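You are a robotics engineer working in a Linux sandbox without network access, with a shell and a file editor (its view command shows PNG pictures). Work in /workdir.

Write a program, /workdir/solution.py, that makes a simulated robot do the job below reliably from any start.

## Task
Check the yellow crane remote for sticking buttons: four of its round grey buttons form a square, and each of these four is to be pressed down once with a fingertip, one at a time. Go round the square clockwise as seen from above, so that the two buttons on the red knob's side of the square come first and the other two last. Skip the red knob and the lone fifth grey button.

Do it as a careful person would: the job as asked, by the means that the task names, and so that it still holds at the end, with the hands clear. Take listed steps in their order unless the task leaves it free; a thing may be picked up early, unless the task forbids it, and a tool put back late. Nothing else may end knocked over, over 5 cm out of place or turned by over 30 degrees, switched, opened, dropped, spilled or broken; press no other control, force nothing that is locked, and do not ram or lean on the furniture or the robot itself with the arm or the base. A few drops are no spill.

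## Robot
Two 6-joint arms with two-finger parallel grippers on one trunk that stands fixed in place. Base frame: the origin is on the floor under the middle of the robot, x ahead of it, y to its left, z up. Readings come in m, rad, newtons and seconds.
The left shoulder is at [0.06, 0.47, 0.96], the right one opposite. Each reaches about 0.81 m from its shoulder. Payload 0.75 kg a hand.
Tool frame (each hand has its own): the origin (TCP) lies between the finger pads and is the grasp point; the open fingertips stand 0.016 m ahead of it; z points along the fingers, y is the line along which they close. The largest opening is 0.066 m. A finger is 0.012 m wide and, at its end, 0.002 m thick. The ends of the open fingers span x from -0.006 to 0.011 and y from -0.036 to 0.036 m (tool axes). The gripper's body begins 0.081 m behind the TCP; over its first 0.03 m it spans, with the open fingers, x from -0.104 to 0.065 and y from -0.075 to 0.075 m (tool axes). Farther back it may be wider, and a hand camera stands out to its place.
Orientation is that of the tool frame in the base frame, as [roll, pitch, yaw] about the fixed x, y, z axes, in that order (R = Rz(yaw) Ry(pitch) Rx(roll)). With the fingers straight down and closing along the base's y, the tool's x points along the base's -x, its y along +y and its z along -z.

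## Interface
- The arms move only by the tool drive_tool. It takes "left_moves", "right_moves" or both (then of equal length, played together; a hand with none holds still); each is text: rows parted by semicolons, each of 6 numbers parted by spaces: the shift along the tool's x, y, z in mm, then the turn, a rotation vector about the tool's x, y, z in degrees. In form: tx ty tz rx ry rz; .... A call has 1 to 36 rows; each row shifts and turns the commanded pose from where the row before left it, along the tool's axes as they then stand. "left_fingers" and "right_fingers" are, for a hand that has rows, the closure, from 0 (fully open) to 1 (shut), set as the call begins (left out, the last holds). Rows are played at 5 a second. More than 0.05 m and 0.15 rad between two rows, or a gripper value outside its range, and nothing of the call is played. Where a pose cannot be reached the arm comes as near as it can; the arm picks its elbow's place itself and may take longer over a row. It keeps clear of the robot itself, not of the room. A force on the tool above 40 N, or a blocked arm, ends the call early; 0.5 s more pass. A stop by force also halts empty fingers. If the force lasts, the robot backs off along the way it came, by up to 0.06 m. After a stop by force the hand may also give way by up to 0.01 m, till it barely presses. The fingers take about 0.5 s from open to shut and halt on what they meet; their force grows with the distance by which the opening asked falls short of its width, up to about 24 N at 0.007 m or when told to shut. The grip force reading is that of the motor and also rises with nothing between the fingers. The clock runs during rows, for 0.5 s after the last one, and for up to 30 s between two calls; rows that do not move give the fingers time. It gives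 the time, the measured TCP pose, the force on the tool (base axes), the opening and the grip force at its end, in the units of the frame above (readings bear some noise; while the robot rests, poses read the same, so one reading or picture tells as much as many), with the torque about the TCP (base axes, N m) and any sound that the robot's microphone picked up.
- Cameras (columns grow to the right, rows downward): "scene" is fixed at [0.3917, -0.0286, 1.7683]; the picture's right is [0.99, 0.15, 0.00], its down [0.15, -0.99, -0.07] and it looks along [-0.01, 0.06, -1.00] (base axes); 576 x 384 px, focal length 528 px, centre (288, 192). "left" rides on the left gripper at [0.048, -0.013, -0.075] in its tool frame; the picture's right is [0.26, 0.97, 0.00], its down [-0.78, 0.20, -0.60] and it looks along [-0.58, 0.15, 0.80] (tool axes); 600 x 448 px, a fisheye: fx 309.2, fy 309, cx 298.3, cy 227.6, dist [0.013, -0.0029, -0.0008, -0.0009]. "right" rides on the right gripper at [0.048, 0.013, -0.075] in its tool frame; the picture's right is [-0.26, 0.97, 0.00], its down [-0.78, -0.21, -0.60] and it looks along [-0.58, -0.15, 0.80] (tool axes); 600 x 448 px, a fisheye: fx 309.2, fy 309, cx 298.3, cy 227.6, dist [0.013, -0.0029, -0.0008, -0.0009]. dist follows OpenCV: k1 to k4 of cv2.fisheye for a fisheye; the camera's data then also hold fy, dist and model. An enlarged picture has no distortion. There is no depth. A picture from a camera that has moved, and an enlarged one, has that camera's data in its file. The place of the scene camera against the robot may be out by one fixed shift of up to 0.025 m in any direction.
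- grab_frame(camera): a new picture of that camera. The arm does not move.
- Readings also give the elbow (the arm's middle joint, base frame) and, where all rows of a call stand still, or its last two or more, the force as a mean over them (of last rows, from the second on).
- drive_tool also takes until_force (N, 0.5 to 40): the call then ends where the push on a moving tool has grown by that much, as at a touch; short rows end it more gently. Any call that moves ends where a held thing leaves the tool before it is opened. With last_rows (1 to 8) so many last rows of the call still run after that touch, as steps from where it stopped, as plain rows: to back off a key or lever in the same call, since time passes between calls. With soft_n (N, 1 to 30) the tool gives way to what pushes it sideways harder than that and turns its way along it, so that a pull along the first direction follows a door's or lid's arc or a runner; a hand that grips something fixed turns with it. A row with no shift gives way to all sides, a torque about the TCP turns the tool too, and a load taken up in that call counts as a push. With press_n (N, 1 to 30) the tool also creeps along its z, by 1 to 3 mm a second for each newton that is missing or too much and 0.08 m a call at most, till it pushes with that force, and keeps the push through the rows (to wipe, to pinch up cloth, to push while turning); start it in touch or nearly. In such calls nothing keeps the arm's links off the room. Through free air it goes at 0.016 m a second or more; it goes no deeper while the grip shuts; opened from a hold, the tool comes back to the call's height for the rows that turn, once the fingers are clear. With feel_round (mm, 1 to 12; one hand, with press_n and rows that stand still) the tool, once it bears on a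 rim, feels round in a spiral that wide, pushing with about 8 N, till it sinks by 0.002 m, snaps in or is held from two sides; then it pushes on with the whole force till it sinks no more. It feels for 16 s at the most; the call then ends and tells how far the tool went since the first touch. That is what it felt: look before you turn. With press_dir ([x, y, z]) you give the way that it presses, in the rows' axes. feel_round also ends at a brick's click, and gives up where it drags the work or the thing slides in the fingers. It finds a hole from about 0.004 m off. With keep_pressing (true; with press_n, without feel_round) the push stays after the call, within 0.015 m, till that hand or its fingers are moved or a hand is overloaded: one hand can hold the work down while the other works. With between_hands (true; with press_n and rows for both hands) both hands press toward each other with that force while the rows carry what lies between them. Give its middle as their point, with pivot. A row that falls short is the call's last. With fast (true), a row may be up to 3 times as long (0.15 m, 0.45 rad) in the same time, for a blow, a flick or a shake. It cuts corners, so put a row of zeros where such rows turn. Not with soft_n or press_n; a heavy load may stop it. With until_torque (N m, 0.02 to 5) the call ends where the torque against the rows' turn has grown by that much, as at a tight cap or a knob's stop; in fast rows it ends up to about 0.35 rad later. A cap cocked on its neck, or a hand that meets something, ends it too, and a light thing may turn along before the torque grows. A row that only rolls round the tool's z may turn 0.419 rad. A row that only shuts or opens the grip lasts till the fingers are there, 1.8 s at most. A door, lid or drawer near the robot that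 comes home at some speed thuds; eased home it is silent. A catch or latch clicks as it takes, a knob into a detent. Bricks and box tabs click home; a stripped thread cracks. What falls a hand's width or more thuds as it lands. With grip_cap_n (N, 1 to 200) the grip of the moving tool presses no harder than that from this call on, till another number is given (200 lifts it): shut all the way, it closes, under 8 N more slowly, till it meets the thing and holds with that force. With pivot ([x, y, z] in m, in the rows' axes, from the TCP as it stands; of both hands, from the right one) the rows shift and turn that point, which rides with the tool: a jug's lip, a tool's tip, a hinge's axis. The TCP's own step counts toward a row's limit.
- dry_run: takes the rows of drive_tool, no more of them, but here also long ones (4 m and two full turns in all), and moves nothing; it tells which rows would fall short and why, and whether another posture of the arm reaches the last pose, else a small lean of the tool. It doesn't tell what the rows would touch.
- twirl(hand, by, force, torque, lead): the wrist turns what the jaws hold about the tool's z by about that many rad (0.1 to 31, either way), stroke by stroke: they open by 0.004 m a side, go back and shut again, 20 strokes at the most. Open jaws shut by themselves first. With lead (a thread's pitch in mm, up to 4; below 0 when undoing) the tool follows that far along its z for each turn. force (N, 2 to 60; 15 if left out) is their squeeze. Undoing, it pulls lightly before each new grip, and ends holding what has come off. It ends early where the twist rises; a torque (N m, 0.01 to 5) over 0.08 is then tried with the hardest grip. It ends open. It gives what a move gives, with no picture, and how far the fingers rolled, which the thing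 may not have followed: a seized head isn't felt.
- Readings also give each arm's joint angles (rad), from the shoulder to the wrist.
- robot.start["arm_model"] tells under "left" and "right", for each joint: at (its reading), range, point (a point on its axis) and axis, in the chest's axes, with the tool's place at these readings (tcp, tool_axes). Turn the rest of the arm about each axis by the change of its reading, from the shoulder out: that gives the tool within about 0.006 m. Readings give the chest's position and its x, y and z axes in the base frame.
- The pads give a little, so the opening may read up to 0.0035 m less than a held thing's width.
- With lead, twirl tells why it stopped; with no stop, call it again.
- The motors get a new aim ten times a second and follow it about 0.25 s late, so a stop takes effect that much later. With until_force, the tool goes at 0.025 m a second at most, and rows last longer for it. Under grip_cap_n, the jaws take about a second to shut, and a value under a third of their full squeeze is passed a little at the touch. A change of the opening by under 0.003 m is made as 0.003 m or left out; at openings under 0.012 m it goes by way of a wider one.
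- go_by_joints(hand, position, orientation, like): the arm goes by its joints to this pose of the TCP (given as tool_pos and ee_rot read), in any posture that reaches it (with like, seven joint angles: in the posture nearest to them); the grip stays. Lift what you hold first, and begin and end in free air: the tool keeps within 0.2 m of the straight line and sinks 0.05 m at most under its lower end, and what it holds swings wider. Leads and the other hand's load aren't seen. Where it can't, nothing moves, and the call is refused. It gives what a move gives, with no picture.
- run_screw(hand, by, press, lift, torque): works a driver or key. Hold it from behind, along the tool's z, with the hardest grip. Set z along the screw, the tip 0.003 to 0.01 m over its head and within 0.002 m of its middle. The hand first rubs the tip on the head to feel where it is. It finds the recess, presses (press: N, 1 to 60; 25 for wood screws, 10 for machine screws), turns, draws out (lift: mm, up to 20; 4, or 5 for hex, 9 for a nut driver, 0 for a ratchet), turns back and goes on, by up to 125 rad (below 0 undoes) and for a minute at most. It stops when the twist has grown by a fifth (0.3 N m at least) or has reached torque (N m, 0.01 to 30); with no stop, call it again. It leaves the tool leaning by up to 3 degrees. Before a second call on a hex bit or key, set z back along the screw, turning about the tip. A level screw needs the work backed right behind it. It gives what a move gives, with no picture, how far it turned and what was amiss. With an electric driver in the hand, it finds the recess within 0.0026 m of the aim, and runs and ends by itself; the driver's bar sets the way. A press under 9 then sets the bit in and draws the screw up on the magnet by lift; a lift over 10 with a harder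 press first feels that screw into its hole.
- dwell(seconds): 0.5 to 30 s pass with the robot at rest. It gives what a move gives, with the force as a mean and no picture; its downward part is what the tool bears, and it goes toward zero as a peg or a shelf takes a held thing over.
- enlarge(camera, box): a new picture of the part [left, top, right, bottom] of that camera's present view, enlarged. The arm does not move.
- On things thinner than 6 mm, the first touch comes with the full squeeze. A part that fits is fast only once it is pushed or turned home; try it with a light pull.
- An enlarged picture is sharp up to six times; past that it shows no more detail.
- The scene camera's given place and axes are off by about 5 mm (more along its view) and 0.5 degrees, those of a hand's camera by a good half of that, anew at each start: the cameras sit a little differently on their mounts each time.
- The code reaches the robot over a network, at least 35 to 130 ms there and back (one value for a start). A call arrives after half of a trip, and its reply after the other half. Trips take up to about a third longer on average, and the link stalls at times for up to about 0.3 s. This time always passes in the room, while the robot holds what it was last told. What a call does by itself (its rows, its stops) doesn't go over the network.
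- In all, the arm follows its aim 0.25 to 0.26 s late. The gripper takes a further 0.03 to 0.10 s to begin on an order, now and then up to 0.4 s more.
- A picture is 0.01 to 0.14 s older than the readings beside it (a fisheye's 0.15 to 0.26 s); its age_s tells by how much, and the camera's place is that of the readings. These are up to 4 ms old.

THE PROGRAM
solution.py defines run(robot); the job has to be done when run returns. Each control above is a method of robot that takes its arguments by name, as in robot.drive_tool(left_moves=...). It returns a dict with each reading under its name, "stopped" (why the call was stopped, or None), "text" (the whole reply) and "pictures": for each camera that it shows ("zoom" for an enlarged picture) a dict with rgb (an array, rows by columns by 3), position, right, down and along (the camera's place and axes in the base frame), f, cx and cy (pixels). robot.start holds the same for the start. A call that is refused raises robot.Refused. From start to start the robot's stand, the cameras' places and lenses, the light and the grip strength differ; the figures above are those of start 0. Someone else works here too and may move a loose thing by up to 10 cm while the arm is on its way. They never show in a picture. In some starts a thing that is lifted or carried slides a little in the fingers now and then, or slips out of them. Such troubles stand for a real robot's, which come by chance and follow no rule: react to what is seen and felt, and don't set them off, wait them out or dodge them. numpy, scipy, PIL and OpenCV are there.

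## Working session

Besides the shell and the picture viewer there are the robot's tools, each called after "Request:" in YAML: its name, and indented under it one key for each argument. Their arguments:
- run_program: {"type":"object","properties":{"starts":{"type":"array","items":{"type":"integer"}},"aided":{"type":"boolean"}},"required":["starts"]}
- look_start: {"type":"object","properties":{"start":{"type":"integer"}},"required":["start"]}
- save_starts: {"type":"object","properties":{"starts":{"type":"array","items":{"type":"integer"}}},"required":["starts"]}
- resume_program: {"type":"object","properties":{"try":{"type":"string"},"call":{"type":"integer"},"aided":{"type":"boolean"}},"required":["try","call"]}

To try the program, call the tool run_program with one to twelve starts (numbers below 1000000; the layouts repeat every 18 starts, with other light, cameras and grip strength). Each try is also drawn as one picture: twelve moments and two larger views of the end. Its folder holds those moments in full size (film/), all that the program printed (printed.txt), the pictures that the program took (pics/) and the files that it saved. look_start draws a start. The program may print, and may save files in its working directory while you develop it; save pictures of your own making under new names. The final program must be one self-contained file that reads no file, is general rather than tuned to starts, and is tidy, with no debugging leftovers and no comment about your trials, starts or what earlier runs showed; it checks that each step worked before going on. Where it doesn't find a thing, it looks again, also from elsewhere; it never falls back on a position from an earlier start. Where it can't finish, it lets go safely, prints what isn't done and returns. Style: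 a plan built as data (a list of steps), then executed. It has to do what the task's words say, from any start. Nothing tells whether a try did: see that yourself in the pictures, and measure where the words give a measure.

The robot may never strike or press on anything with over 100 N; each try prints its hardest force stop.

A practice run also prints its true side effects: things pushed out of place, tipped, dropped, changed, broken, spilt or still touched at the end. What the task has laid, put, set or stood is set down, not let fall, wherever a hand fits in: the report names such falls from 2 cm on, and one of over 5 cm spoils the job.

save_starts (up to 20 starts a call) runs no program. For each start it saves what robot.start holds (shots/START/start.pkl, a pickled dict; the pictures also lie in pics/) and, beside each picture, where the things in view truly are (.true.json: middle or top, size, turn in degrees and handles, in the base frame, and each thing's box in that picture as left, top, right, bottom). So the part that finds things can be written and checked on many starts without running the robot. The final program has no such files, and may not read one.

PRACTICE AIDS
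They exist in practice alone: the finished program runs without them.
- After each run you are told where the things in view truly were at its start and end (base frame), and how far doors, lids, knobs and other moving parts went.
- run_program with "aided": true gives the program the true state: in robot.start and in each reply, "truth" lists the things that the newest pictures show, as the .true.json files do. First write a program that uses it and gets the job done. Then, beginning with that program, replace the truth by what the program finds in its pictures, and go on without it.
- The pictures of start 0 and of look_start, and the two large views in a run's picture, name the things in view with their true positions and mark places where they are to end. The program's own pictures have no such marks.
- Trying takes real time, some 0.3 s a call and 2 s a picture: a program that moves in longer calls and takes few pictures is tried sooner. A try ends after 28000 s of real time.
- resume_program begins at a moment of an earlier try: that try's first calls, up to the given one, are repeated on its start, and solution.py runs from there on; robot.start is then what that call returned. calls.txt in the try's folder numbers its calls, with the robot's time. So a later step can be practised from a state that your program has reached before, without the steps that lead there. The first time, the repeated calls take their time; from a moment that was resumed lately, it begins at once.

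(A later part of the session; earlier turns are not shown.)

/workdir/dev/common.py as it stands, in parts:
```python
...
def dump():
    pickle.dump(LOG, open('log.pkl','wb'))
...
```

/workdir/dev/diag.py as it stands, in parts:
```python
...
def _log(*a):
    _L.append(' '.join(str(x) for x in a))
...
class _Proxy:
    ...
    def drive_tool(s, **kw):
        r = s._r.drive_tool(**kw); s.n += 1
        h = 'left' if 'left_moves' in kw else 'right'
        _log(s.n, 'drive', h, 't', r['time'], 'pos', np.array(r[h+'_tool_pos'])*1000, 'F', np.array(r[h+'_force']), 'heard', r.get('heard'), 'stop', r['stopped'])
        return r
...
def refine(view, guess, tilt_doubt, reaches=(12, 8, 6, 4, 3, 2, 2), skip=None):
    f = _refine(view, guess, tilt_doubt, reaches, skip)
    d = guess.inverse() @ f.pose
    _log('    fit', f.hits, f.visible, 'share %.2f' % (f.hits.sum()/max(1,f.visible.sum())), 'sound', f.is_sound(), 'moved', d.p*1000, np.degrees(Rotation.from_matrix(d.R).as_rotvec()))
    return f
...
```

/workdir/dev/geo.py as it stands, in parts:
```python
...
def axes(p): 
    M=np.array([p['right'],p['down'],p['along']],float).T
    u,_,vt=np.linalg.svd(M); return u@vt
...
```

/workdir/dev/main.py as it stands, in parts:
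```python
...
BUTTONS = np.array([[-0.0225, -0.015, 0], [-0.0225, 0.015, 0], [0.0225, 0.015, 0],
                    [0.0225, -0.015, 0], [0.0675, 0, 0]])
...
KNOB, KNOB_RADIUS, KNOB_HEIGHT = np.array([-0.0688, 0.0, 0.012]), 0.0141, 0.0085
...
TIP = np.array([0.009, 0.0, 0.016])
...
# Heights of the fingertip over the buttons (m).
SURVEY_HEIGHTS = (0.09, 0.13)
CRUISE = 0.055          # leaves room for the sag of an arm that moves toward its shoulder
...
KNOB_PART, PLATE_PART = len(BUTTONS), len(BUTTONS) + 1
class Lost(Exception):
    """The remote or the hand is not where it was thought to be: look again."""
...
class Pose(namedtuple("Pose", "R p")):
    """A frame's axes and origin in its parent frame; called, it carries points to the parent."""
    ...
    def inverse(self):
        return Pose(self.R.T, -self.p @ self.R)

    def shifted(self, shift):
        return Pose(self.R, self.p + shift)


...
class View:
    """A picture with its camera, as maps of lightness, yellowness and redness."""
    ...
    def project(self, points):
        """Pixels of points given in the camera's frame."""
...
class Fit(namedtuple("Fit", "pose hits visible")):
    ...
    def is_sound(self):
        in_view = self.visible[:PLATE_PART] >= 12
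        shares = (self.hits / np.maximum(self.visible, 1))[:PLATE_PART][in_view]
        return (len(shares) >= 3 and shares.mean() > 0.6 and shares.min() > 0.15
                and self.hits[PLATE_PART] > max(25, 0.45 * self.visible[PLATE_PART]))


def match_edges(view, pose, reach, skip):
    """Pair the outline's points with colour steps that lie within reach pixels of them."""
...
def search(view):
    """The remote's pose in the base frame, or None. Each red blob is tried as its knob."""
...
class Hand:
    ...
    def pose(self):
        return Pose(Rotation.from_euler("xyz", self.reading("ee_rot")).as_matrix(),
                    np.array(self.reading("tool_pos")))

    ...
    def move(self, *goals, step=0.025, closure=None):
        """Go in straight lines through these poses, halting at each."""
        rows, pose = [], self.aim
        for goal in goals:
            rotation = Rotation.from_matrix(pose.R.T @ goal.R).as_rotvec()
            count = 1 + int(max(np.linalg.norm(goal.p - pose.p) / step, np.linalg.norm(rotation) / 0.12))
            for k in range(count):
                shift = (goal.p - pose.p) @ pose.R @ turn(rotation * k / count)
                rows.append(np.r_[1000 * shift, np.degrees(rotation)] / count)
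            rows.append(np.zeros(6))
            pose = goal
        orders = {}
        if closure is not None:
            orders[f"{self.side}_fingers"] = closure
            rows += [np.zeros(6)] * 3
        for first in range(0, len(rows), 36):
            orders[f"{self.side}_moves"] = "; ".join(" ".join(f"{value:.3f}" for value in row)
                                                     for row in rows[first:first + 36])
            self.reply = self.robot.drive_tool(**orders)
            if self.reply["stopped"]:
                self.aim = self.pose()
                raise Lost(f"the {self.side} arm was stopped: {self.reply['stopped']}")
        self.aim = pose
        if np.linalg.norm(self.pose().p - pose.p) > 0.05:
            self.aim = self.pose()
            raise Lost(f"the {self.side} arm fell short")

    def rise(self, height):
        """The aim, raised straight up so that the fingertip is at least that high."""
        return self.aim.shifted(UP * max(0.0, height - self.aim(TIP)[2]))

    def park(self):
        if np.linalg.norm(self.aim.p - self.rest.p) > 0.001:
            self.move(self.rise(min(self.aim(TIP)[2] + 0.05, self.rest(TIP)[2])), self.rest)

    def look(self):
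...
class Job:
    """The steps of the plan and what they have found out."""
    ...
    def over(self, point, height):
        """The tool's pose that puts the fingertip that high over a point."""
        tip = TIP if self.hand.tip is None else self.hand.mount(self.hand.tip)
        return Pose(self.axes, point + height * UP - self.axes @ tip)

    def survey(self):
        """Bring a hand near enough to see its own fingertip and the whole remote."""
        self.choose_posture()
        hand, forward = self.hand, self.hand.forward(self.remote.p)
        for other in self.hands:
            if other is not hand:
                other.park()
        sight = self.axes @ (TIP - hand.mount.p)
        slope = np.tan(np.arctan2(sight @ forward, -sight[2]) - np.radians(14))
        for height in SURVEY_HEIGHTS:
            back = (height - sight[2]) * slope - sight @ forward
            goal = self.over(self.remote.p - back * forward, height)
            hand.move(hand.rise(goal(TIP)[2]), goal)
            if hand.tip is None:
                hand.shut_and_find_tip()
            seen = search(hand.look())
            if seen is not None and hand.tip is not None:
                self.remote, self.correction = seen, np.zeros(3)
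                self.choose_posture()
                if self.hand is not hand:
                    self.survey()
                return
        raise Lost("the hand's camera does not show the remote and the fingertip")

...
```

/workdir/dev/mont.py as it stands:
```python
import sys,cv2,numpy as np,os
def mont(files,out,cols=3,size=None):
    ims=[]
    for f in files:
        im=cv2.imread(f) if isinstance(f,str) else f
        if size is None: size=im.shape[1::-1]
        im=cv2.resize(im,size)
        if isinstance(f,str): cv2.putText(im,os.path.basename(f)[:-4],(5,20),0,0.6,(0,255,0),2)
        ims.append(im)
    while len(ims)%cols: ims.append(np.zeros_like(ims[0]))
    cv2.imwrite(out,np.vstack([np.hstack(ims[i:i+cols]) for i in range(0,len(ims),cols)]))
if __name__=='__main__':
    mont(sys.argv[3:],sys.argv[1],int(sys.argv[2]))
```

View /workdir/dev/a.png

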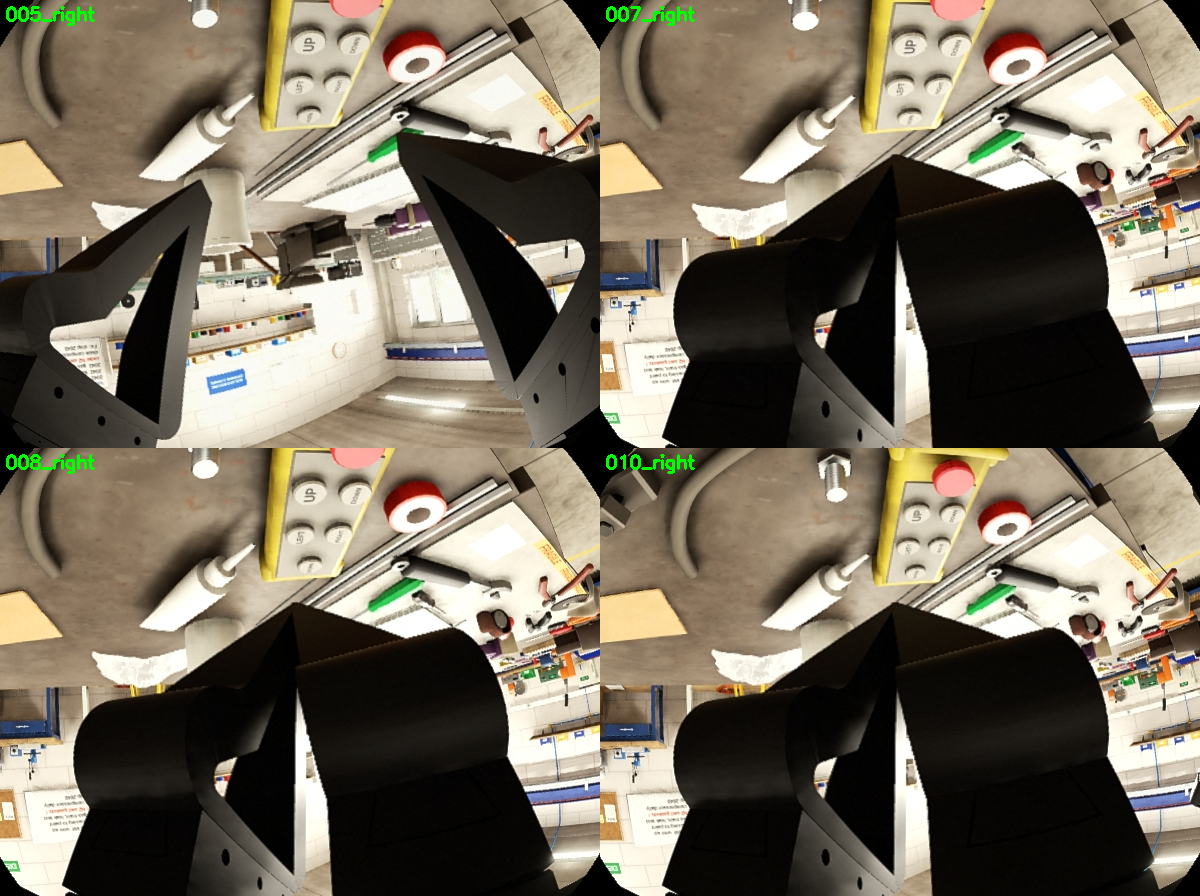

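```bash
cd /workdir && cat > dev/tools.py <<'EOF'
import sys,json,cv2,numpy as np
sys.path.insert(0,'/workdir/dev')
import main as S
from main import *
from mont import mont
np.set_printoptions(precision=1, suppress=True, linewidth=200)
def load(path):
    d=json.load(open(path.replace('.png','.json')))
    d['rgb']=cv2.imread(path)[:,:,::-1].copy()
    return d
def draw(pic,v,pose,sc=3,skip=None,box=None):
    im=cv2.resize(np.ascontiguousarray(pic['rgb'][:,:,::-1]),None,fx=sc,fy=sc,interpolation=cv2.INTER_CUBIC)
    if pose is None: return im
    e=match_edges(v,pose,2,skip)
    px=v.project(pose(e.points)); hit=e.strong&(np.abs(((px-e.pixels)*e.normals).sum(1))<1.2)
    for q,u,h in zip(px,e.visible,hit):
        if np.abs(q).max()<2000: cv2.circle(im,np.int32(((q+0.5)*sc-0.5)*16),20,(0,200,0) if h else (0,0,255) if u else (255,100,0),-1,16,4)
    if box: im=im[box[1]*sc:box[3]*sc,box[0]*sc:box[2]*sc]
    return im
EOF
cat runs/009_start6/pics/010_right.json; cat > dev/t5.py <<'EOF'
from tools import *
ims=[]
for f in ('008','010'):
    p=load(f'runs/009_start6/pics/{f}_right.png'); v=View(p)
    fits=[]; r0=S.refine
    def rec(*a,**k):
        f=r0(*a,**k); fits.append(f); return f
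    S.refine=rec; S.search(v); S.refine=r0
    b=max(fits,key=lambda f:f.hits.sum()); print(b.hits,b.visible,(v.camera@b.pose).p*1000,np.degrees(Rotation.from_matrix((v.camera@b.pose).R).as_euler('xyz')))
    ims.append(draw(p,v,b.pose,5,box=(255,0,400,150)))
cv2.imwrite('dev/a.png',np.hstack(ims))
EOF
python3 dev/t5.py
```

```text
{"position": [0.3613, -0.1546, 1.1369], "right": [-0.5491, 0.8169, 0.1765], "down": [0.2803, -0.019, 0.9597], "along": [0.7874, 0.5765, -0.2185], "f": 309.2, "cx": 298.3, "cy": 227.6, "fy": 309.0, "dist": [0.013, -0.0029, -0.0008, -0.0009], "model": "fisheye", "age_s": 0.21}[17  2  2 16  9 18 90] [ 22  23  23  22  22  40 124] [ 425.   349.4 1104.6] [13.2  3.6 80.4]
[ 20   9  10  17   1  40 102] [ 23  23  22  23  23  40 124] [504.5  10.4 971.2] [ 1.6  0.3 26.7]
```

View /workdir/dev/a.png

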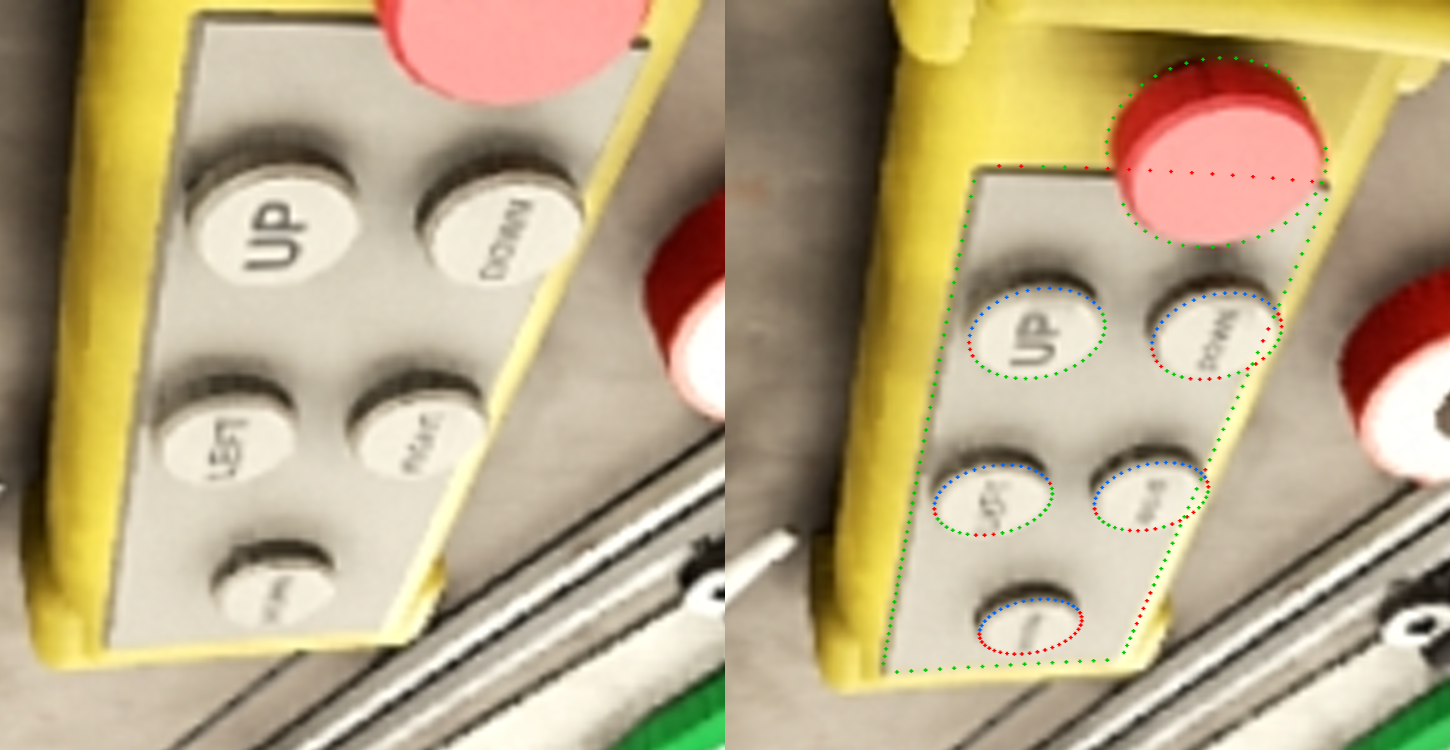

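```bash
cd /workdir && cat > dev/mkset.py <<'EOF'
# chain through each run's hand pictures and record (path, pose) for offline tests
from tools import *
import glob,pickle,os,re
out=[]
for run_ in sys.argv[2:]:
    W=None
    for f in sorted(glob.glob(run_+'/pics/*.png')):
        b=os.path.basename(f)
        if b.startswith('000') or 'scene' in b: continue
        p=load(f); v=View(p)
        if W is None:
            W=search(v)
            if W is None: continue
        fit=refine(v,v.camera.inverse()@W,0.02)
        if fit.hits.sum()>0.55*fit.visible.sum():
            W=v.camera@fit.pose; out.append((f,tuple(fit.pose)))
        else: print('skip',f,fit.hits,fit.visible)
pickle.dump(out,open(sys.argv[1],'wb')); print(len(out))
EOF
python3 dev/mkset.py dev/set1.pkl runs/006_start0 runs/008_start1 runs/009_start{2,3,4,5,7,8,9}
cat > dev/t6.py <<'EOF'
from tools import *
import pickle
D=pickle.load(open('dev/set1.pkl','rb'))
seen={}
for f,P in D:
    seen.setdefault(f.split('/')[1],[]).append((f,Pose(*P)))
ims=[]
for k,L in seen.items():
    # first hover picture
    for f,P in L:
        if P.inverse().p[2]<0.1: break
    p=load(f); v=View(p); c=v.project(P(BUTTONS[1:2]))[0].astype(int)
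    x0=max(0,c[0]-110); y0=max(0,c[1]-35)
    ims.append(draw(p,v,P,3,box=(x0,y0,x0+160,y0+110)))
cv2.imwrite('dev/a.png',np.vstack([np.hstack(ims[i:i+3]) for i in (0,3,6)]))
EOF
python3 dev/t6.py
```

```text
skip runs/009_start3/pics/043_left.png [15  6  5  0 12  7 71] [ 24  16  24   8  24  15 103]
skip runs/009_start9/pics/055_left.png [14  3 10  0 13  9 64] [ 24  15  25   9  23  11 101]
184
```

View /workdir/dev/a.png

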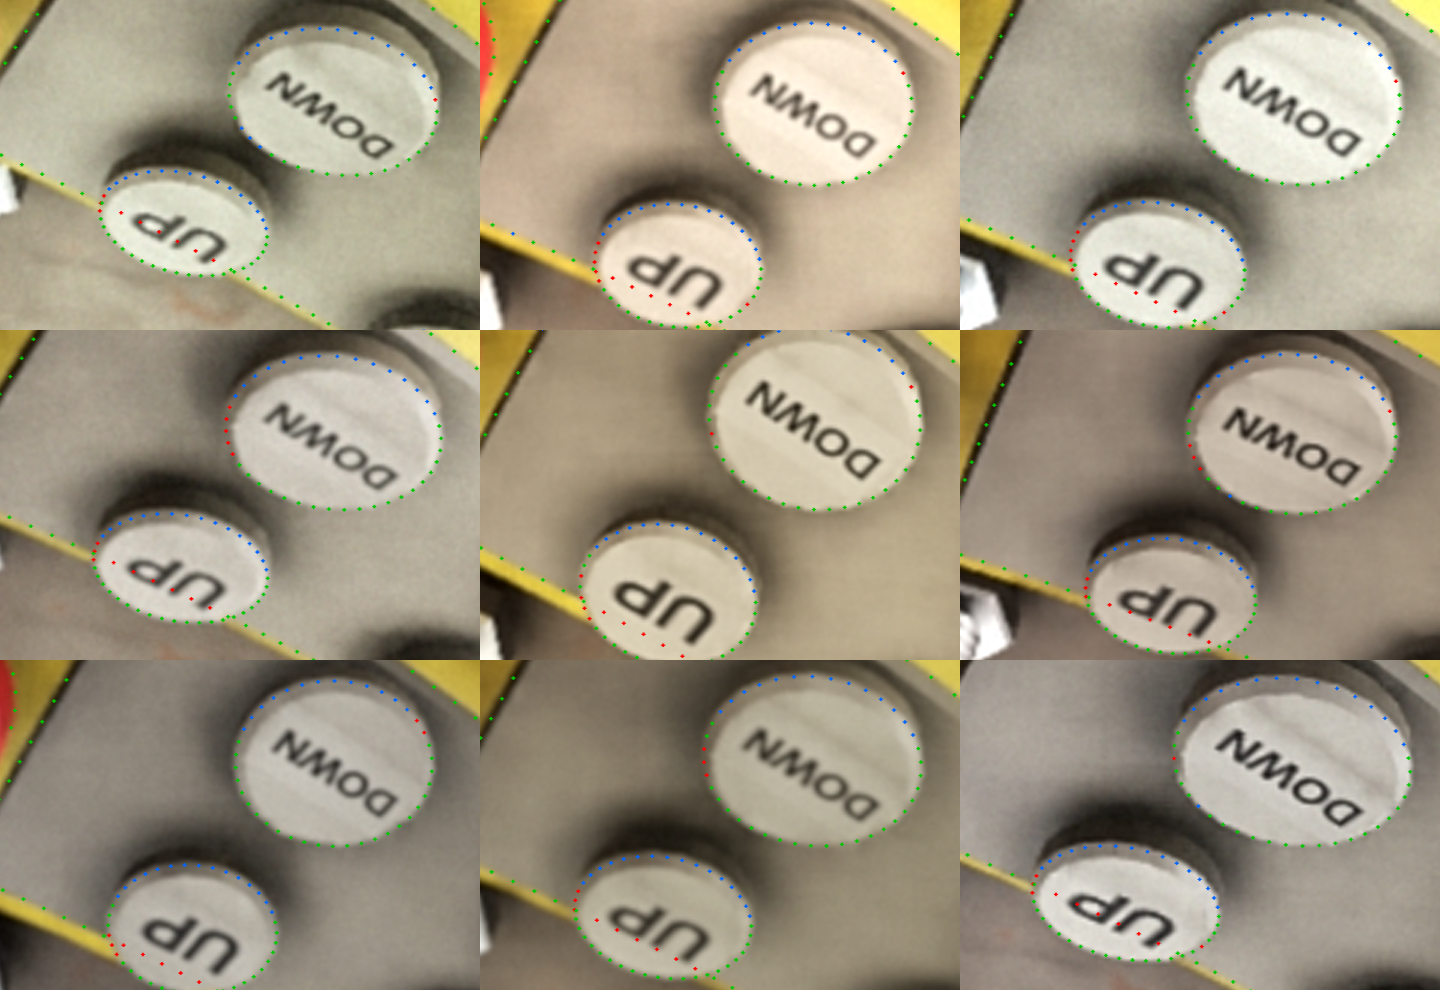

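```bash
cd /workdir && cat > solution.py <<'EOF'
def run(robot):
    def show(r):
        print({k:v for k,v in r.items() if k.startswith('right_tool') or k in('stopped','time') or not (k.startswith('left') or k.startswith('right') or k.startswith('chest') or k in ('text','pictures','truth'))})
        print([l for l in r['text'].split('\n') if not l.startswith(('left_','right_','chest'))])
    show(robot.drive_tool(right_moves="0 0 -15 0 0 0; 0 0 -15 0 0 0; 0 0 0 0 0 0; 0 -24 0 0 0 0; 0 -24 0 0 0 0; 0 -24 0 0 0 0"))
    show(robot.drive_tool(right_moves="0 -24 0 0 0 0; 0 -24 0 0 0 0; 0 -24 0 0 0 0; 0 0 0 0 0 0"))
    show(robot.drive_tool(right_moves="0 24 0 0 0 0; 0 24 0 0 0 0;0 24 0 0 0 0; 0 24 0 0 0 0; 0 24 0 0 0 0; 0 24 0 0 0 0; 0 0 0 0 0 0"))
    show(robot.drive_tool(right_moves="0 -24 0 0 0 0; 0 -24 0 0 0 0; 0 -24 0 0 0 0; 0 0 0 0 0 0"))
EOF
```

```text
(no output)
```

Request:
run_program:
  starts: [4]
  aided: true

```text
start 4: the program ran to its end; ended at 5 s after 4 calls; force stops 0; side effects: none; picture: runs/010_start4/film.png
truly, at the start (base frame, m): crane remote up button middle [0.441, 0.035, 0.971], slid to -0.0 (shut 0.0, open 0.004); crane remote down button middle [0.427, 0.061, 0.971], slid to -0.0 (shut 0.0, open 0.004); crane remote right button middle [0.467, 0.082, 0.971], slid to -0.0 (shut 0.0, open 0.004); crane remote left button middle [0.481, 0.056, 0.971], slid to -0.0 (shut 0.0, open 0.004); crane remote horn button middle [0.514, 0.09, 0.971], slid to -0.0 (shut 0.0, open 0.004); crane remote stop switch middle [0.394, 0.026, 0.979], turned to -0.0 degrees (shut 0.0, open 60.0); M16 x 30 hex bolt middle [0.45, -0.03, 0.95], turned 90.0 degrees; beam clamp middle [0.434, -0.182, 0.955], turned 131.0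 degrees; thread tape middle [0.43, 0.155, 0.939], turned 150.0 degrees; crane remote middle [0.46, 0.062, 0.955], turned -152.0 degrees; paper towel middle [0.399, 0.317, 0.934], its own corners [[0.432, 0.28, 0.934], [0.425, 0.359, 0.934], [0.366, 0.354, 0.934], [0.373, 0.275, 0.934]], 100% lying open; gas hose middle [0.524, -0.127, 0.938]; adjustable spanner middle [0.476, 0.35, 0.944], turned 100.0 degrees; beam clamp middle [0.522, -0.22, 0.955], turned 123.0 degrees; green screwdriver middle [0.615, 0.289, 0.945], turned 6.0 degrees; steel rod middle [0.58, 0.209, 0.934], turned -180.0 degrees
truly, at the end (base frame, m): crane remote up button middle [0.441, 0.035, 0.971], slid to -0.0 (shut 0.0, open 0.004); crane remote down button middle [0.427, 0.061, 0.971], slid to -0.0 (shut 0.0, open 0.004); crane remote right button middle [0.467, 0.082, 0.971], slid to -0.0 (shut 0.0, open 0.004); crane remote left button middle [0.481, 0.056, 0.971], slid to -0.0 (shut 0.0, open 0.004); crane remote horn button middle [0.514, 0.09, 0.971], slid to -0.0 (shut 0.0, open 0.004); crane remote stop switch middle [0.394, 0.026, 0.979], turned to -0.0 degrees (shut 0.0, open 60.0); beam clamp middle [0.434, -0.182, 0.955], turned 131.0 degrees; thread tape middle [0.43, 0.155, 0.939], turned 150.0 degrees; M16 x 30 hex bolt middle [0.45, -0.03, 0.95], turned 90.0 degrees; paper towel middle [0.399, 0.317, 0.934], its own corners [[0.432, 0.28, 0.934], [0.425, 0.359, 0.934], [0.366, 0.354, 0.934], [0.373, 0.275, 0.934]], 100% lying open; crane remote middle [0.46, 0.062, 0.955], turned -152.0 degrees; gas hose middle [0.524, -0.127, 0.938]; beam clamp middle [0.522, -0.22, 0.955], turned 123.0 degrees; adjustable spanner middle [0.476, 0.35, 0.944], turned 100.0 degrees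; green screwdriver middle [0.615, 0.289, 0.945], turned 6.0 degrees; steel rod middle [0.58, 0.209, 0.934], turned -180.0 degrees
truly, parts that move: crane remote up button slides from 0 (shut) to 4 (open) mm: -0 at the start, -0 to -0 on the way, -0 at the end; crane remote down button slides from 0 (shut) to 4 (open) mm: -0 at the start, -0 to -0 on the way, -0 at the end; crane remote right button slides from 0 (shut) to 4 (open) mm: -0 at the start, -0 to -0 on the way, -0 at the end; crane remote left button slides from 0 (shut) to 4 (open) mm: -0 at the start, -0 to -0 on the way, -0 at the end; crane remote horn button slides from 0 (shut) to 4 (open) mm: -0 at the start, -0 to -0 on the way, -0 at the end; crane remote stop switch turns from 0 (shut) to 60 (open) degrees: -0 at the start, -0 to -0 on the way, -0 at the end
{'stopped': None, 'time': 1.0, 'right_tool_pos': [0.281, -0.0677, 1.1519]}
['time: 1.0', 'right hand out of reach, approached as far as the arm can: row 2 (row 2: joint 5 at its end (1 is at the shoulder); short by 0.011 m and 0.0 rad)', "right joints allow a turn about the tool's z of: [1.92, -4.014]"]
{'stopped': None, 'time': 2.4, 'right_tool_pos': [0.2823, -0.1344, 1.14]}
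['time: 2.4', "right joints allow a turn about the tool's z of: [1.92, -4.014]"]
{'stopped': None, 'time': 3.8, 'right_tool_pos': [0.2809, -0.0664, 1.1531]}
['time: 3.8', 'right hand out of reach, approached as far as the arm can: row 4 (row 4: joint 5 at its end (1 is at the shoulder); short by 0.023 m and 0.0 rad)', "right joints allow a turn about the tool's z of: [1.92, -4.014]"]
{'stopped': None, 'time': 5.3, 'right_tool_pos': [0.2827, -0.1332, 1.1404]}
['time: 5.3', "right joints allow a turn about the tool's z of: [1.92, -4.014]"]
```

```bash
cd /workdir && python3 - <<'EOF'
s=open('dev/main.py').read()
def rep(a,b):
    global s
    assert s.count(a)==1,(a,s.count(a))
    s=s.replace(a,b)
rep('''            if self.reply["stopped"]:
                self.aim = self.pose()
                raise Lost(f"the {self.side} arm was stopped: {self.reply['stopped']}")
        self.aim = pose
        if np.linalg.norm(self.pose().p - pose.p) > 0.05:
            self.aim = self.pose()
            raise Lost(f"the {self.side} arm fell short")
''','''            if self.reply["stopped"] or "out of reach" in self.reply["text"]:
                break
        else:
            if np.linalg.norm(self.pose().p - pose.p) < 0.05:
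                self.aim = pose
                return
        self.aim = self.pose()
        raise Lost(f"the {self.side} arm did not arrive ({self.reply['stopped'] or 'out of reach'})")
''')
rep('''        if np.linalg.norm(self.aim.p - self.rest.p) > 0.001:
            self.move(self.rise(min(self.aim(TIP)[2] + 0.05, self.rest(TIP)[2])), self.rest)
''','''        """Go to the side, high up. A hand that is low first draws back along its fingers."""
        if np.linalg.norm(self.aim.p - self.rest.p) > 0.001:
            back = np.clip(self.rest.p[2] - self.aim.p[2] - 0.03, 0.0, 0.07)
            self.move(self.aim.shifted(-back * self.aim.R[:, 2]), self.rest)
''')
rep('SURVEY_HEIGHTS = (0.09, 0.13)','SURVEY_HEIGHTS = (0.13, 0.09, 0.17)')
rep('''goal = self.over(self.remote.p - back * forward, height)''','''goal = self.over(self.remote(KNOB / 3) - back * forward, height)''')
rep('''        in_view = self.visible[:PLATE_PART] >= 12
        shares = (self.hits / np.maximum(self.visible, 1))[:PLATE_PART][in_view]
        return (len(shares) >= 3 and shares.mean() > 0.6 and shares.min() > 0.15
                and self.hits[PLATE_PART] > max(25, 0.45 * self.visible[PLATE_PART]))
''','''        return self.hits.sum() > max(60, 0.55 * self.visible.sum())
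''')
open('dev/main.py','w').write(s)
EOF
cat > dev/force_right.py <<'EOF'
_choose = Job.choose_posture
def _cp(self):
    hands = self.hands; self.hands = hands[1:]
    try: _choose(self)
    finally: self.hands = hands
    _log('    lean %.0f' % np.degrees(np.arccos(-self.axes[2,2])))
Job.choose_posture = _cp
EOF
cat dev/main.py dev/diag.py dev/force_right.py > solution.py; python3 -c "import solution"
```

```text
(no output)
```

Request:
run_program:
  starts: [6,14,10,11]
  aided: true

```text
start 6: the program ran to its end; ended at 94 s after 64 calls; force stops 0; side effects: none; picture: runs/011_start6/film.png
truly, at the start (base frame, m): crane remote up button middle [0.491, -0.015, 0.971], slid to -0.0 (shut 0.0, open 0.004); crane remote down button middle [0.477, 0.011, 0.971], slid to -0.0 (shut 0.0, open 0.004); crane remote right button middle [0.517, 0.032, 0.971], slid to -0.0 (shut 0.0, open 0.004); crane remote left button middle [0.531, 0.006, 0.971], slid to -0.0 (shut 0.0, open 0.004); crane remote horn button middle [0.564, 0.04, 0.971], slid to -0.0 (shut 0.0, open 0.004); crane remote stop switch middle [0.444, -0.024, 0.979], turned to -0.0 degrees (shut 0.0, open 60.0); thread tape middle [0.48, 0.105, 0.939], turned 150.0 degrees; M16 x 30 hex bolt middle [0.5, -0.08, 0.95], turned 90.0 degrees; beam clamp middle [0.484, -0.232, 0.955], turned 131.0 degrees; paper towel middle [0.449, 0.267, 0.934], its own corners [[0.482, 0.23, 0.934], [0.475, 0.309, 0.934], [0.416, 0.304, 0.934], [0.423, 0.225, 0.934]], 100% lying open; crane remote middle [0.51, 0.012, 0.955], turned -152.0 degrees; gas hose middle [0.574, -0.177, 0.938]; adjustable spanner middle [0.526, 0.3, 0.944], turned 100.0 degrees; beam clamp middle [0.572,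 -0.27, 0.955], turned 123.0 degrees; green screwdriver middle [0.665, 0.239, 0.945], turned 6.0 degrees; steel rod middle [0.63, 0.159, 0.934], turned -180.0 degrees
truly, at the end (base frame, m): crane remote up button middle [0.491, -0.016, 0.971], slid to -0.0 (shut 0.0, open 0.004); crane remote down button middle [0.477, 0.011, 0.971], slid to -0.0 (shut 0.0, open 0.004); crane remote right button middle [0.517, 0.032, 0.971], slid to -0.0 (shut 0.0, open 0.004); crane remote left button middle [0.531, 0.006, 0.971], slid to -0.0 (shut 0.0, open 0.004); crane remote horn button middle [0.563, 0.04, 0.971], slid to -0.0 (shut 0.0, open 0.004); crane remote stop switch middle [0.443, -0.024, 0.979], turned to 0.0 degrees (shut 0.0, open 60.0); paper towel middle [0.449, 0.267, 0.934], its own corners [[0.482, 0.23, 0.934], [0.475, 0.309, 0.934], [0.416, 0.304, 0.934], [0.423, 0.225, 0.934]], 100% lying open; beam clamp middle [0.484, -0.232, 0.955], turned 131.0 degrees; thread tape middle [0.48, 0.105, 0.939], turned 150.0 degrees; adjustable spanner middle [0.526, 0.3, 0.944], turned 100.0 degrees; M16 x 30 hex bolt middle [0.5, -0.08, 0.95], turned 90.0 degrees; beam clamp middle [0.572, -0.27, 0.955], turned 123.0 degrees; gas hose middle [0.574, -0.177, 0.938]; crane remote middle [0.509, 0.011, 0.955], turned -152.0 degrees; grey screwdriver middle [0.606, 0.341, 0.944], turned 80.0 degrees; green screwdriver middle [0.665, 0.239, 0.945], turned 6.0 degrees
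truly, parts that move: crane remote up button slides from 0 (shut) to 4 (open) mm: -0 at the start, -0 to -0 on the way, -0 at the end; crane remote down button slides from 0 (shut) to 4 (open) mm: -0 at the start, -0 to -0 on the way, -0 at the end; crane remote right button slides from 0 (shut) to 4 (open) mm: -0 at the start, -0 to -0 on the way, -0 at the end; crane remote left button slides from 0 (shut) to 4 (open) mm: -0 at the start, -0 to -0 on the way, -0 at the end; crane remote horn button slides from 0 (shut) to 4 (open) mm: -0 at the start, -0 to -0 on the way, -0 at the end; crane remote stop switch turns from 0 (shut) to 60 (open) degrees: -0 at the start, -0 to -0 on the way, 0 at the end
Looking again: the remote is not where it was.
Looking again: the remote is not where it was.
Looking again: the remote is not where it was.
Looking again: the remote is not where it was.
Looking again: the remote is not where it was.
Could not press button 1: it failed again and again. Not done: press button 1; see that button 1 comes back up; press button 2; see that button 2 comes back up; press button 3; see that button 3 comes back up; press button 4; see that button 4 comes back up; take the hands clear.

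start 14: the program ran to its end; ended at 48 s after 32 calls; force stops 0; side effects: none; picture: runs/011_start14/film.png
truly, at the start (base frame, m): crane remote up button middle [0.441, 0.035, 0.971], slid to -0.0 (shut 0.0, open 0.004); crane remote down button middle [0.427, 0.061, 0.971], slid to -0.0 (shut 0.0, open 0.004); crane remote right button middle [0.467, 0.082, 0.971], slid to -0.0 (shut 0.0, open 0.004); crane remote left button middle [0.481, 0.056, 0.971], slid to -0.0 (shut 0.0, open 0.004); crane remote horn button middle [0.514, 0.09, 0.971], slid to -0.0 (shut 0.0, open 0.004); crane remote stop switch middle [0.394, 0.026, 0.979], turned to -0.0 degrees (shut 0.0, open 60.0); M16 x 30 hex bolt middle [0.45, -0.03, 0.95], turned 90.0 degrees; thread tape middle [0.43, 0.155, 0.939], turned 150.0 degrees; beam clamp middle [0.434, -0.182, 0.955], turned 131.0 degrees; crane remote middle [0.46, 0.062, 0.955], turned -152.0 degrees; paper towel middle [0.399, 0.317, 0.934], its own corners [[0.432, 0.28, 0.934], [0.425, 0.359, 0.934], [0.366, 0.354, 0.934], [0.373, 0.275, 0.934]], 100% lying open; gas hose middle [0.524, -0.127, 0.938]; beam clamp middle [0.522, -0.22, 0.955], turned 123.0 degrees; adjustable spanner middle [0.476, 0.35, 0.944], turned 100.0 degrees; steel rod middle [0.58, 0.209, 0.934], turned -180.0 degrees; steel rod middle [0.59, 0.189, 0.934], turned 180.0 degrees
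truly, at the end (base frame, m): crane remote up button middle [0.441, 0.035, 0.971], slid to -0.0 (shut 0.0, open 0.004); crane remote down button middle [0.427, 0.061, 0.971], slid to -0.0 (shut 0.0, open 0.004); crane remote right button middle [0.467, 0.082, 0.971], slid to -0.0 (shut 0.0, open 0.004); crane remote left button middle [0.481, 0.056, 0.971], slid to -0.0 (shut 0.0, open 0.004); crane remote horn button middle [0.514, 0.09, 0.971], slid to -0.0 (shut 0.0, open 0.004); crane remote stop switch middle [0.394, 0.026, 0.979], turned to -0.0 degrees (shut 0.0, open 60.0); beam clamp middle [0.434, -0.182, 0.955], turned 131.0 degrees; paper towel middle [0.399, 0.317, 0.934], its own corners [[0.432, 0.28, 0.934], [0.425, 0.359, 0.934], [0.366, 0.354, 0.934], [0.373, 0.275, 0.934]], 100% lying open; M16 x 30 hex bolt middle [0.45, -0.03, 0.95], turned 90.0 degrees; thread tape middle [0.43, 0.155, 0.939], turned 150.0 degrees; beam clamp middle [0.522, -0.22, 0.955], turned 123.0 degrees; gas hose middle [0.524, -0.127, 0.938]; adjustable spanner middle [0.476, 0.35, 0.944], turned 100.0 degrees; crane remote middle [0.46, 0.062, 0.955], turned -152.0 degrees; green screwdriver middle [0.615, 0.289, 0.945], turned 6.0 degrees; grey screwdriver middle [0.556, 0.391, 0.944], turned 80.0 degrees
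truly, parts that move: crane remote up button slides from 0 (shut) to 4 (open) mm: -0 at the start, -0 to -0 on the way, -0 at the end; crane remote down button slides from 0 (shut) to 4 (open) mm: -0 at the start, -0 to -0 on the way, -0 at the end; crane remote right button slides from 0 (shut) to 4 (open) mm: -0 at the start, -0 to -0 on the way, -0 at the end; crane remote left button slides from 0 (shut) to 4 (open) mm: -0 at the start, -0 to -0 on the way, -0 at the end; crane remote horn button slides from 0 (shut) to 4 (open) mm: -0 at the start, -0 to -0 on the way, -0 at the end; crane remote stop switch turns from 0 (shut) to 60 (open) degrees: -0 at the start, -0 to -0 on the way, -0 at the end
Looking again: the right arm did not arrive (out of reach).
Looking again: the remote is not where it was.
Looking again: the remote is not where it was.
Looking again: the remote is not where it was.
Looking again: the remote is not where it was.
Looking again: the remote is not where it was.
Could not press button 1: it failed again and again. Not done: press button 1; see that button 1 comes back up; press button 2; see that button 2 comes back up; press button 3; see that button 3 comes back up; press button 4; see that button 4 comes back up; take the hands clear.

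start 10: the program ran to its end; ended at 50 s after 30 calls; force stops 0; side effects: none; picture: runs/011_start10/film.png
truly, at the start (base frame, m): crane remote up button middle [0.441, 0.035, 0.971], slid to -0.0 (shut 0.0, open 0.004); crane remote down button middle [0.427, 0.061, 0.971], slid to -0.0 (shut 0.0, open 0.004); crane remote right button middle [0.467, 0.083, 0.971], slid to -0.0 (shut 0.0, open 0.004); crane remote left button middle [0.481, 0.056, 0.971], slid to -0.0 (shut 0.0, open 0.004); crane remote horn button middle [0.514, 0.09, 0.971], slid to -0.0 (shut 0.0, open 0.004); crane remote stop switch middle [0.394, 0.027, 0.979], turned to -0.0 degrees (shut 0.0, open 60.0); thread tape middle [0.43, 0.155, 0.939], turned 150.0 degrees; M16 x 30 hex bolt middle [0.45, -0.03, 0.95], turned 90.0 degrees; beam clamp middle [0.434, -0.182, 0.955], turned 131.0 degrees; crane remote middle [0.46, 0.062, 0.955], turned -152.0 degrees; paper towel middle [0.399, 0.317, 0.934], its own corners [[0.432, 0.28, 0.934], [0.425, 0.36, 0.934], [0.365, 0.354, 0.934], [0.372, 0.275, 0.934]], 100% lying open; gas hose middle [0.524, -0.127, 0.938]; beam clamp middle [0.522, -0.22, 0.955], turned 123.0 degrees; adjustable spanner middle [0.475, 0.35, 0.944], turned 100.0 degrees; steel rod middle [0.58, 0.209, 0.934], turned -180.0 degrees; steel rod middle [0.59, 0.19, 0.934], turned 180.0 degrees
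truly, at the end (base frame, m): crane remote up button middle [0.441, 0.035, 0.971], slid to -0.0 (shut 0.0, open 0.004); crane remote down button middle [0.427, 0.061, 0.971], slid to -0.0 (shut 0.0, open 0.004); crane remote right button middle [0.467, 0.083, 0.971], slid to -0.0 (shut 0.0, open 0.004); crane remote left button middle [0.481, 0.056, 0.971], slid to -0.0 (shut 0.0, open 0.004); crane remote horn button middle [0.514, 0.09, 0.971], slid to -0.0 (shut 0.0, open 0.004); crane remote stop switch middle [0.394, 0.027, 0.979], turned to -0.0 degrees (shut 0.0, open 60.0); beam clamp middle [0.434, -0.182, 0.955], turned 131.0 degrees; paper towel middle [0.399, 0.317, 0.934], its own corners [[0.432, 0.28, 0.934], [0.425, 0.36, 0.934], [0.365, 0.354, 0.934], [0.372, 0.275, 0.934]], 100% lying open; thread tape middle [0.43, 0.155, 0.939], turned 150.0 degrees; M16 x 30 hex bolt middle [0.45, -0.03, 0.95], turned 90.0 degrees; adjustable spanner middle [0.475, 0.35, 0.944], turned 100.0 degrees; beam clamp middle [0.522, -0.22, 0.955], turned 123.0 degrees; gas hose middle [0.524, -0.127, 0.938]; crane remote middle [0.46, 0.062, 0.955], turned -152.0 degrees; green screwdriver middle [0.615, 0.289, 0.945], turned 6.0 degrees; grey screwdriver middle [0.556, 0.391, 0.944], turned 80.0 degrees
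truly, parts that move: crane remote up button slides from 0 (shut) to 4 (open) mm: -0 at the start, -0 to -0 on the way, -0 at the end; crane remote down button slides from 0 (shut) to 4 (open) mm: -0 at the start, -0 to -0 on the way, -0 at the end; crane remote right button slides from 0 (shut) to 4 (open) mm: -0 at the start, -0 to -0 on the way, -0 at the end; crane remote left button slides from 0 (shut) to 4 (open) mm: -0 at the start, -0 to -0 on the way, -0 at the end; crane remote horn button slides from 0 (shut) to 4 (open) mm: -0 at the start, -0 to -0 on the way, -0 at the end; crane remote stop switch turns from 0 (shut) to 60 (open) degrees: -0 at the start, -0 to -0 on the way, -0 at the end
Looking again: the remote is not where it was.
Looking again: the remote is not where it was.
Looking again: the remote is not where it was.
Looking again: the remote is not where it was.
Looking again: the remote is not where it was.
Could not press button 1: it failed again and again. Not done: press button 1; see that button 1 comes back up; press button 2; see that button 2 comes back up; press button 3; see that button 3 comes back up; press button 4; see that button 4 comes back up; take the hands clear.

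start 11: the program ran to its end; ended at 61 s after 54 calls; force stops 0; side effects: none; picture: runs/011_start11/film.png
truly, at the start (base frame, m): crane remote up button middle [0.441, -0.015, 0.971], slid to -0.0 (shut 0.0, open 0.004); crane remote down button middle [0.427, 0.011, 0.971], slid to -0.0 (shut 0.0, open 0.004); crane remote right button middle [0.467, 0.032, 0.971], slid to -0.0 (shut 0.0, open 0.004); crane remote left button middle [0.481, 0.006, 0.971], slid to -0.0 (shut 0.0, open 0.004); crane remote horn button middle [0.514, 0.04, 0.971], slid to -0.0 (shut 0.0, open 0.004); crane remote stop switch middle [0.394, -0.024, 0.979], turned to -0.0 degrees (shut 0.0, open 60.0); thread tape middle [0.43, 0.105, 0.939], turned 150.0 degrees; M16 x 30 hex bolt middle [0.45, -0.08, 0.95], turned 90.0 degrees; beam clamp middle [0.434, -0.232, 0.955], turned 131.0 degrees; paper towel middle [0.399, 0.267, 0.934], its own corners [[0.432, 0.23, 0.934], [0.425, 0.309, 0.934], [0.366, 0.304, 0.934], [0.373, 0.225, 0.934]], 100% lying open; crane remote middle [0.46, 0.012, 0.955], turned -152.0 degrees; gas hose middle [0.524, -0.177, 0.938]; adjustable spanner middle [0.476, 0.3, 0.944], turned 100.0 degrees; beam clamp middle [0.522, -0.27, 0.955], turned 123.0 degrees; green screwdriver middle [0.615, 0.239, 0.945], turned 6.0 degrees; steel rod middle [0.58, 0.159, 0.934], turned -180.0 degrees
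truly, at the end (base frame, m): crane remote up button middle [0.442, -0.013, 0.971], slid to -0.0 (shut 0.0, open 0.004); crane remote down button middle [0.428, 0.013, 0.971], slid to -0.0 (shut 0.0, open 0.004); crane remote right button middle [0.468, 0.034, 0.971], slid to -0.0 (shut 0.0, open 0.004); crane remote left button middle [0.482, 0.008, 0.971], slid to -0.0 (shut 0.0, open 0.004); crane remote horn button middle [0.514, 0.042, 0.971], slid to -0.0 (shut 0.0, open 0.004); crane remote stop switch middle [0.394, -0.022, 0.979], turned to 0.0 degrees (shut 0.0, open 60.0); beam clamp middle [0.434, -0.232, 0.955], turned 131.0 degrees; paper towel middle [0.399, 0.267, 0.934], its own corners [[0.432, 0.23, 0.934], [0.425, 0.309, 0.934], [0.366, 0.304, 0.934], [0.373, 0.225, 0.934]], 100% lying open; thread tape middle [0.43, 0.105, 0.939], turned 150.0 degrees; adjustable spanner middle [0.476, 0.3, 0.944], turned 100.0 degrees; M16 x 30 hex bolt middle [0.45, -0.08, 0.95], turned 90.0 degrees; beam clamp middle [0.522, -0.27, 0.955], turned 123.0 degrees; gas hose middle [0.524, -0.177, 0.938]; crane remote middle [0.461, 0.013, 0.955], turned -152.0 degrees; grey screwdriver middle [0.556, 0.341, 0.944], turned 80.0 degrees; green screwdriver middle [0.615, 0.239, 0.945], turned 6.0 degrees
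truly, parts that move: crane remote up button slides from 0 (shut) to 4 (open) mm: -0 at the start, -0 to 4 on the way, -0 at the end; crane remote down button slides from 0 (shut) to 4 (open) mm: -0 at the start, -0 to 4 on the way, -0 at the end; crane remote right button slides from 0 (shut) to 4 (open) mm: -0 at the start, -0 to 4 on the way, -0 at the end; crane remote left button slides from 0 (shut) to 4 (open) mm: -0 at the start, -0 to 4 on the way, -0 at the end; crane remote horn button slides from 0 (shut) to 4 (open) mm: -0 at the start, -0 to -0 on the way, -0 at the end; crane remote stop switch turns from 0 (shut) to 60 (open) degrees: -0 at the start, -0 to -0 on the way, 0 at the end
Button 1 went 4.2 mm down and clicked.
Button 1 came back up.
Button 2 went 3.4 mm down and clicked.
Button 2 came back up.
Button 3 went 4.0 mm down and clicked.
Button 3 came back up.
Button 4 went 3.9 mm down and clicked.
Button 4 came back up.
Each of the four buttons was pressed once, clockwise.
```

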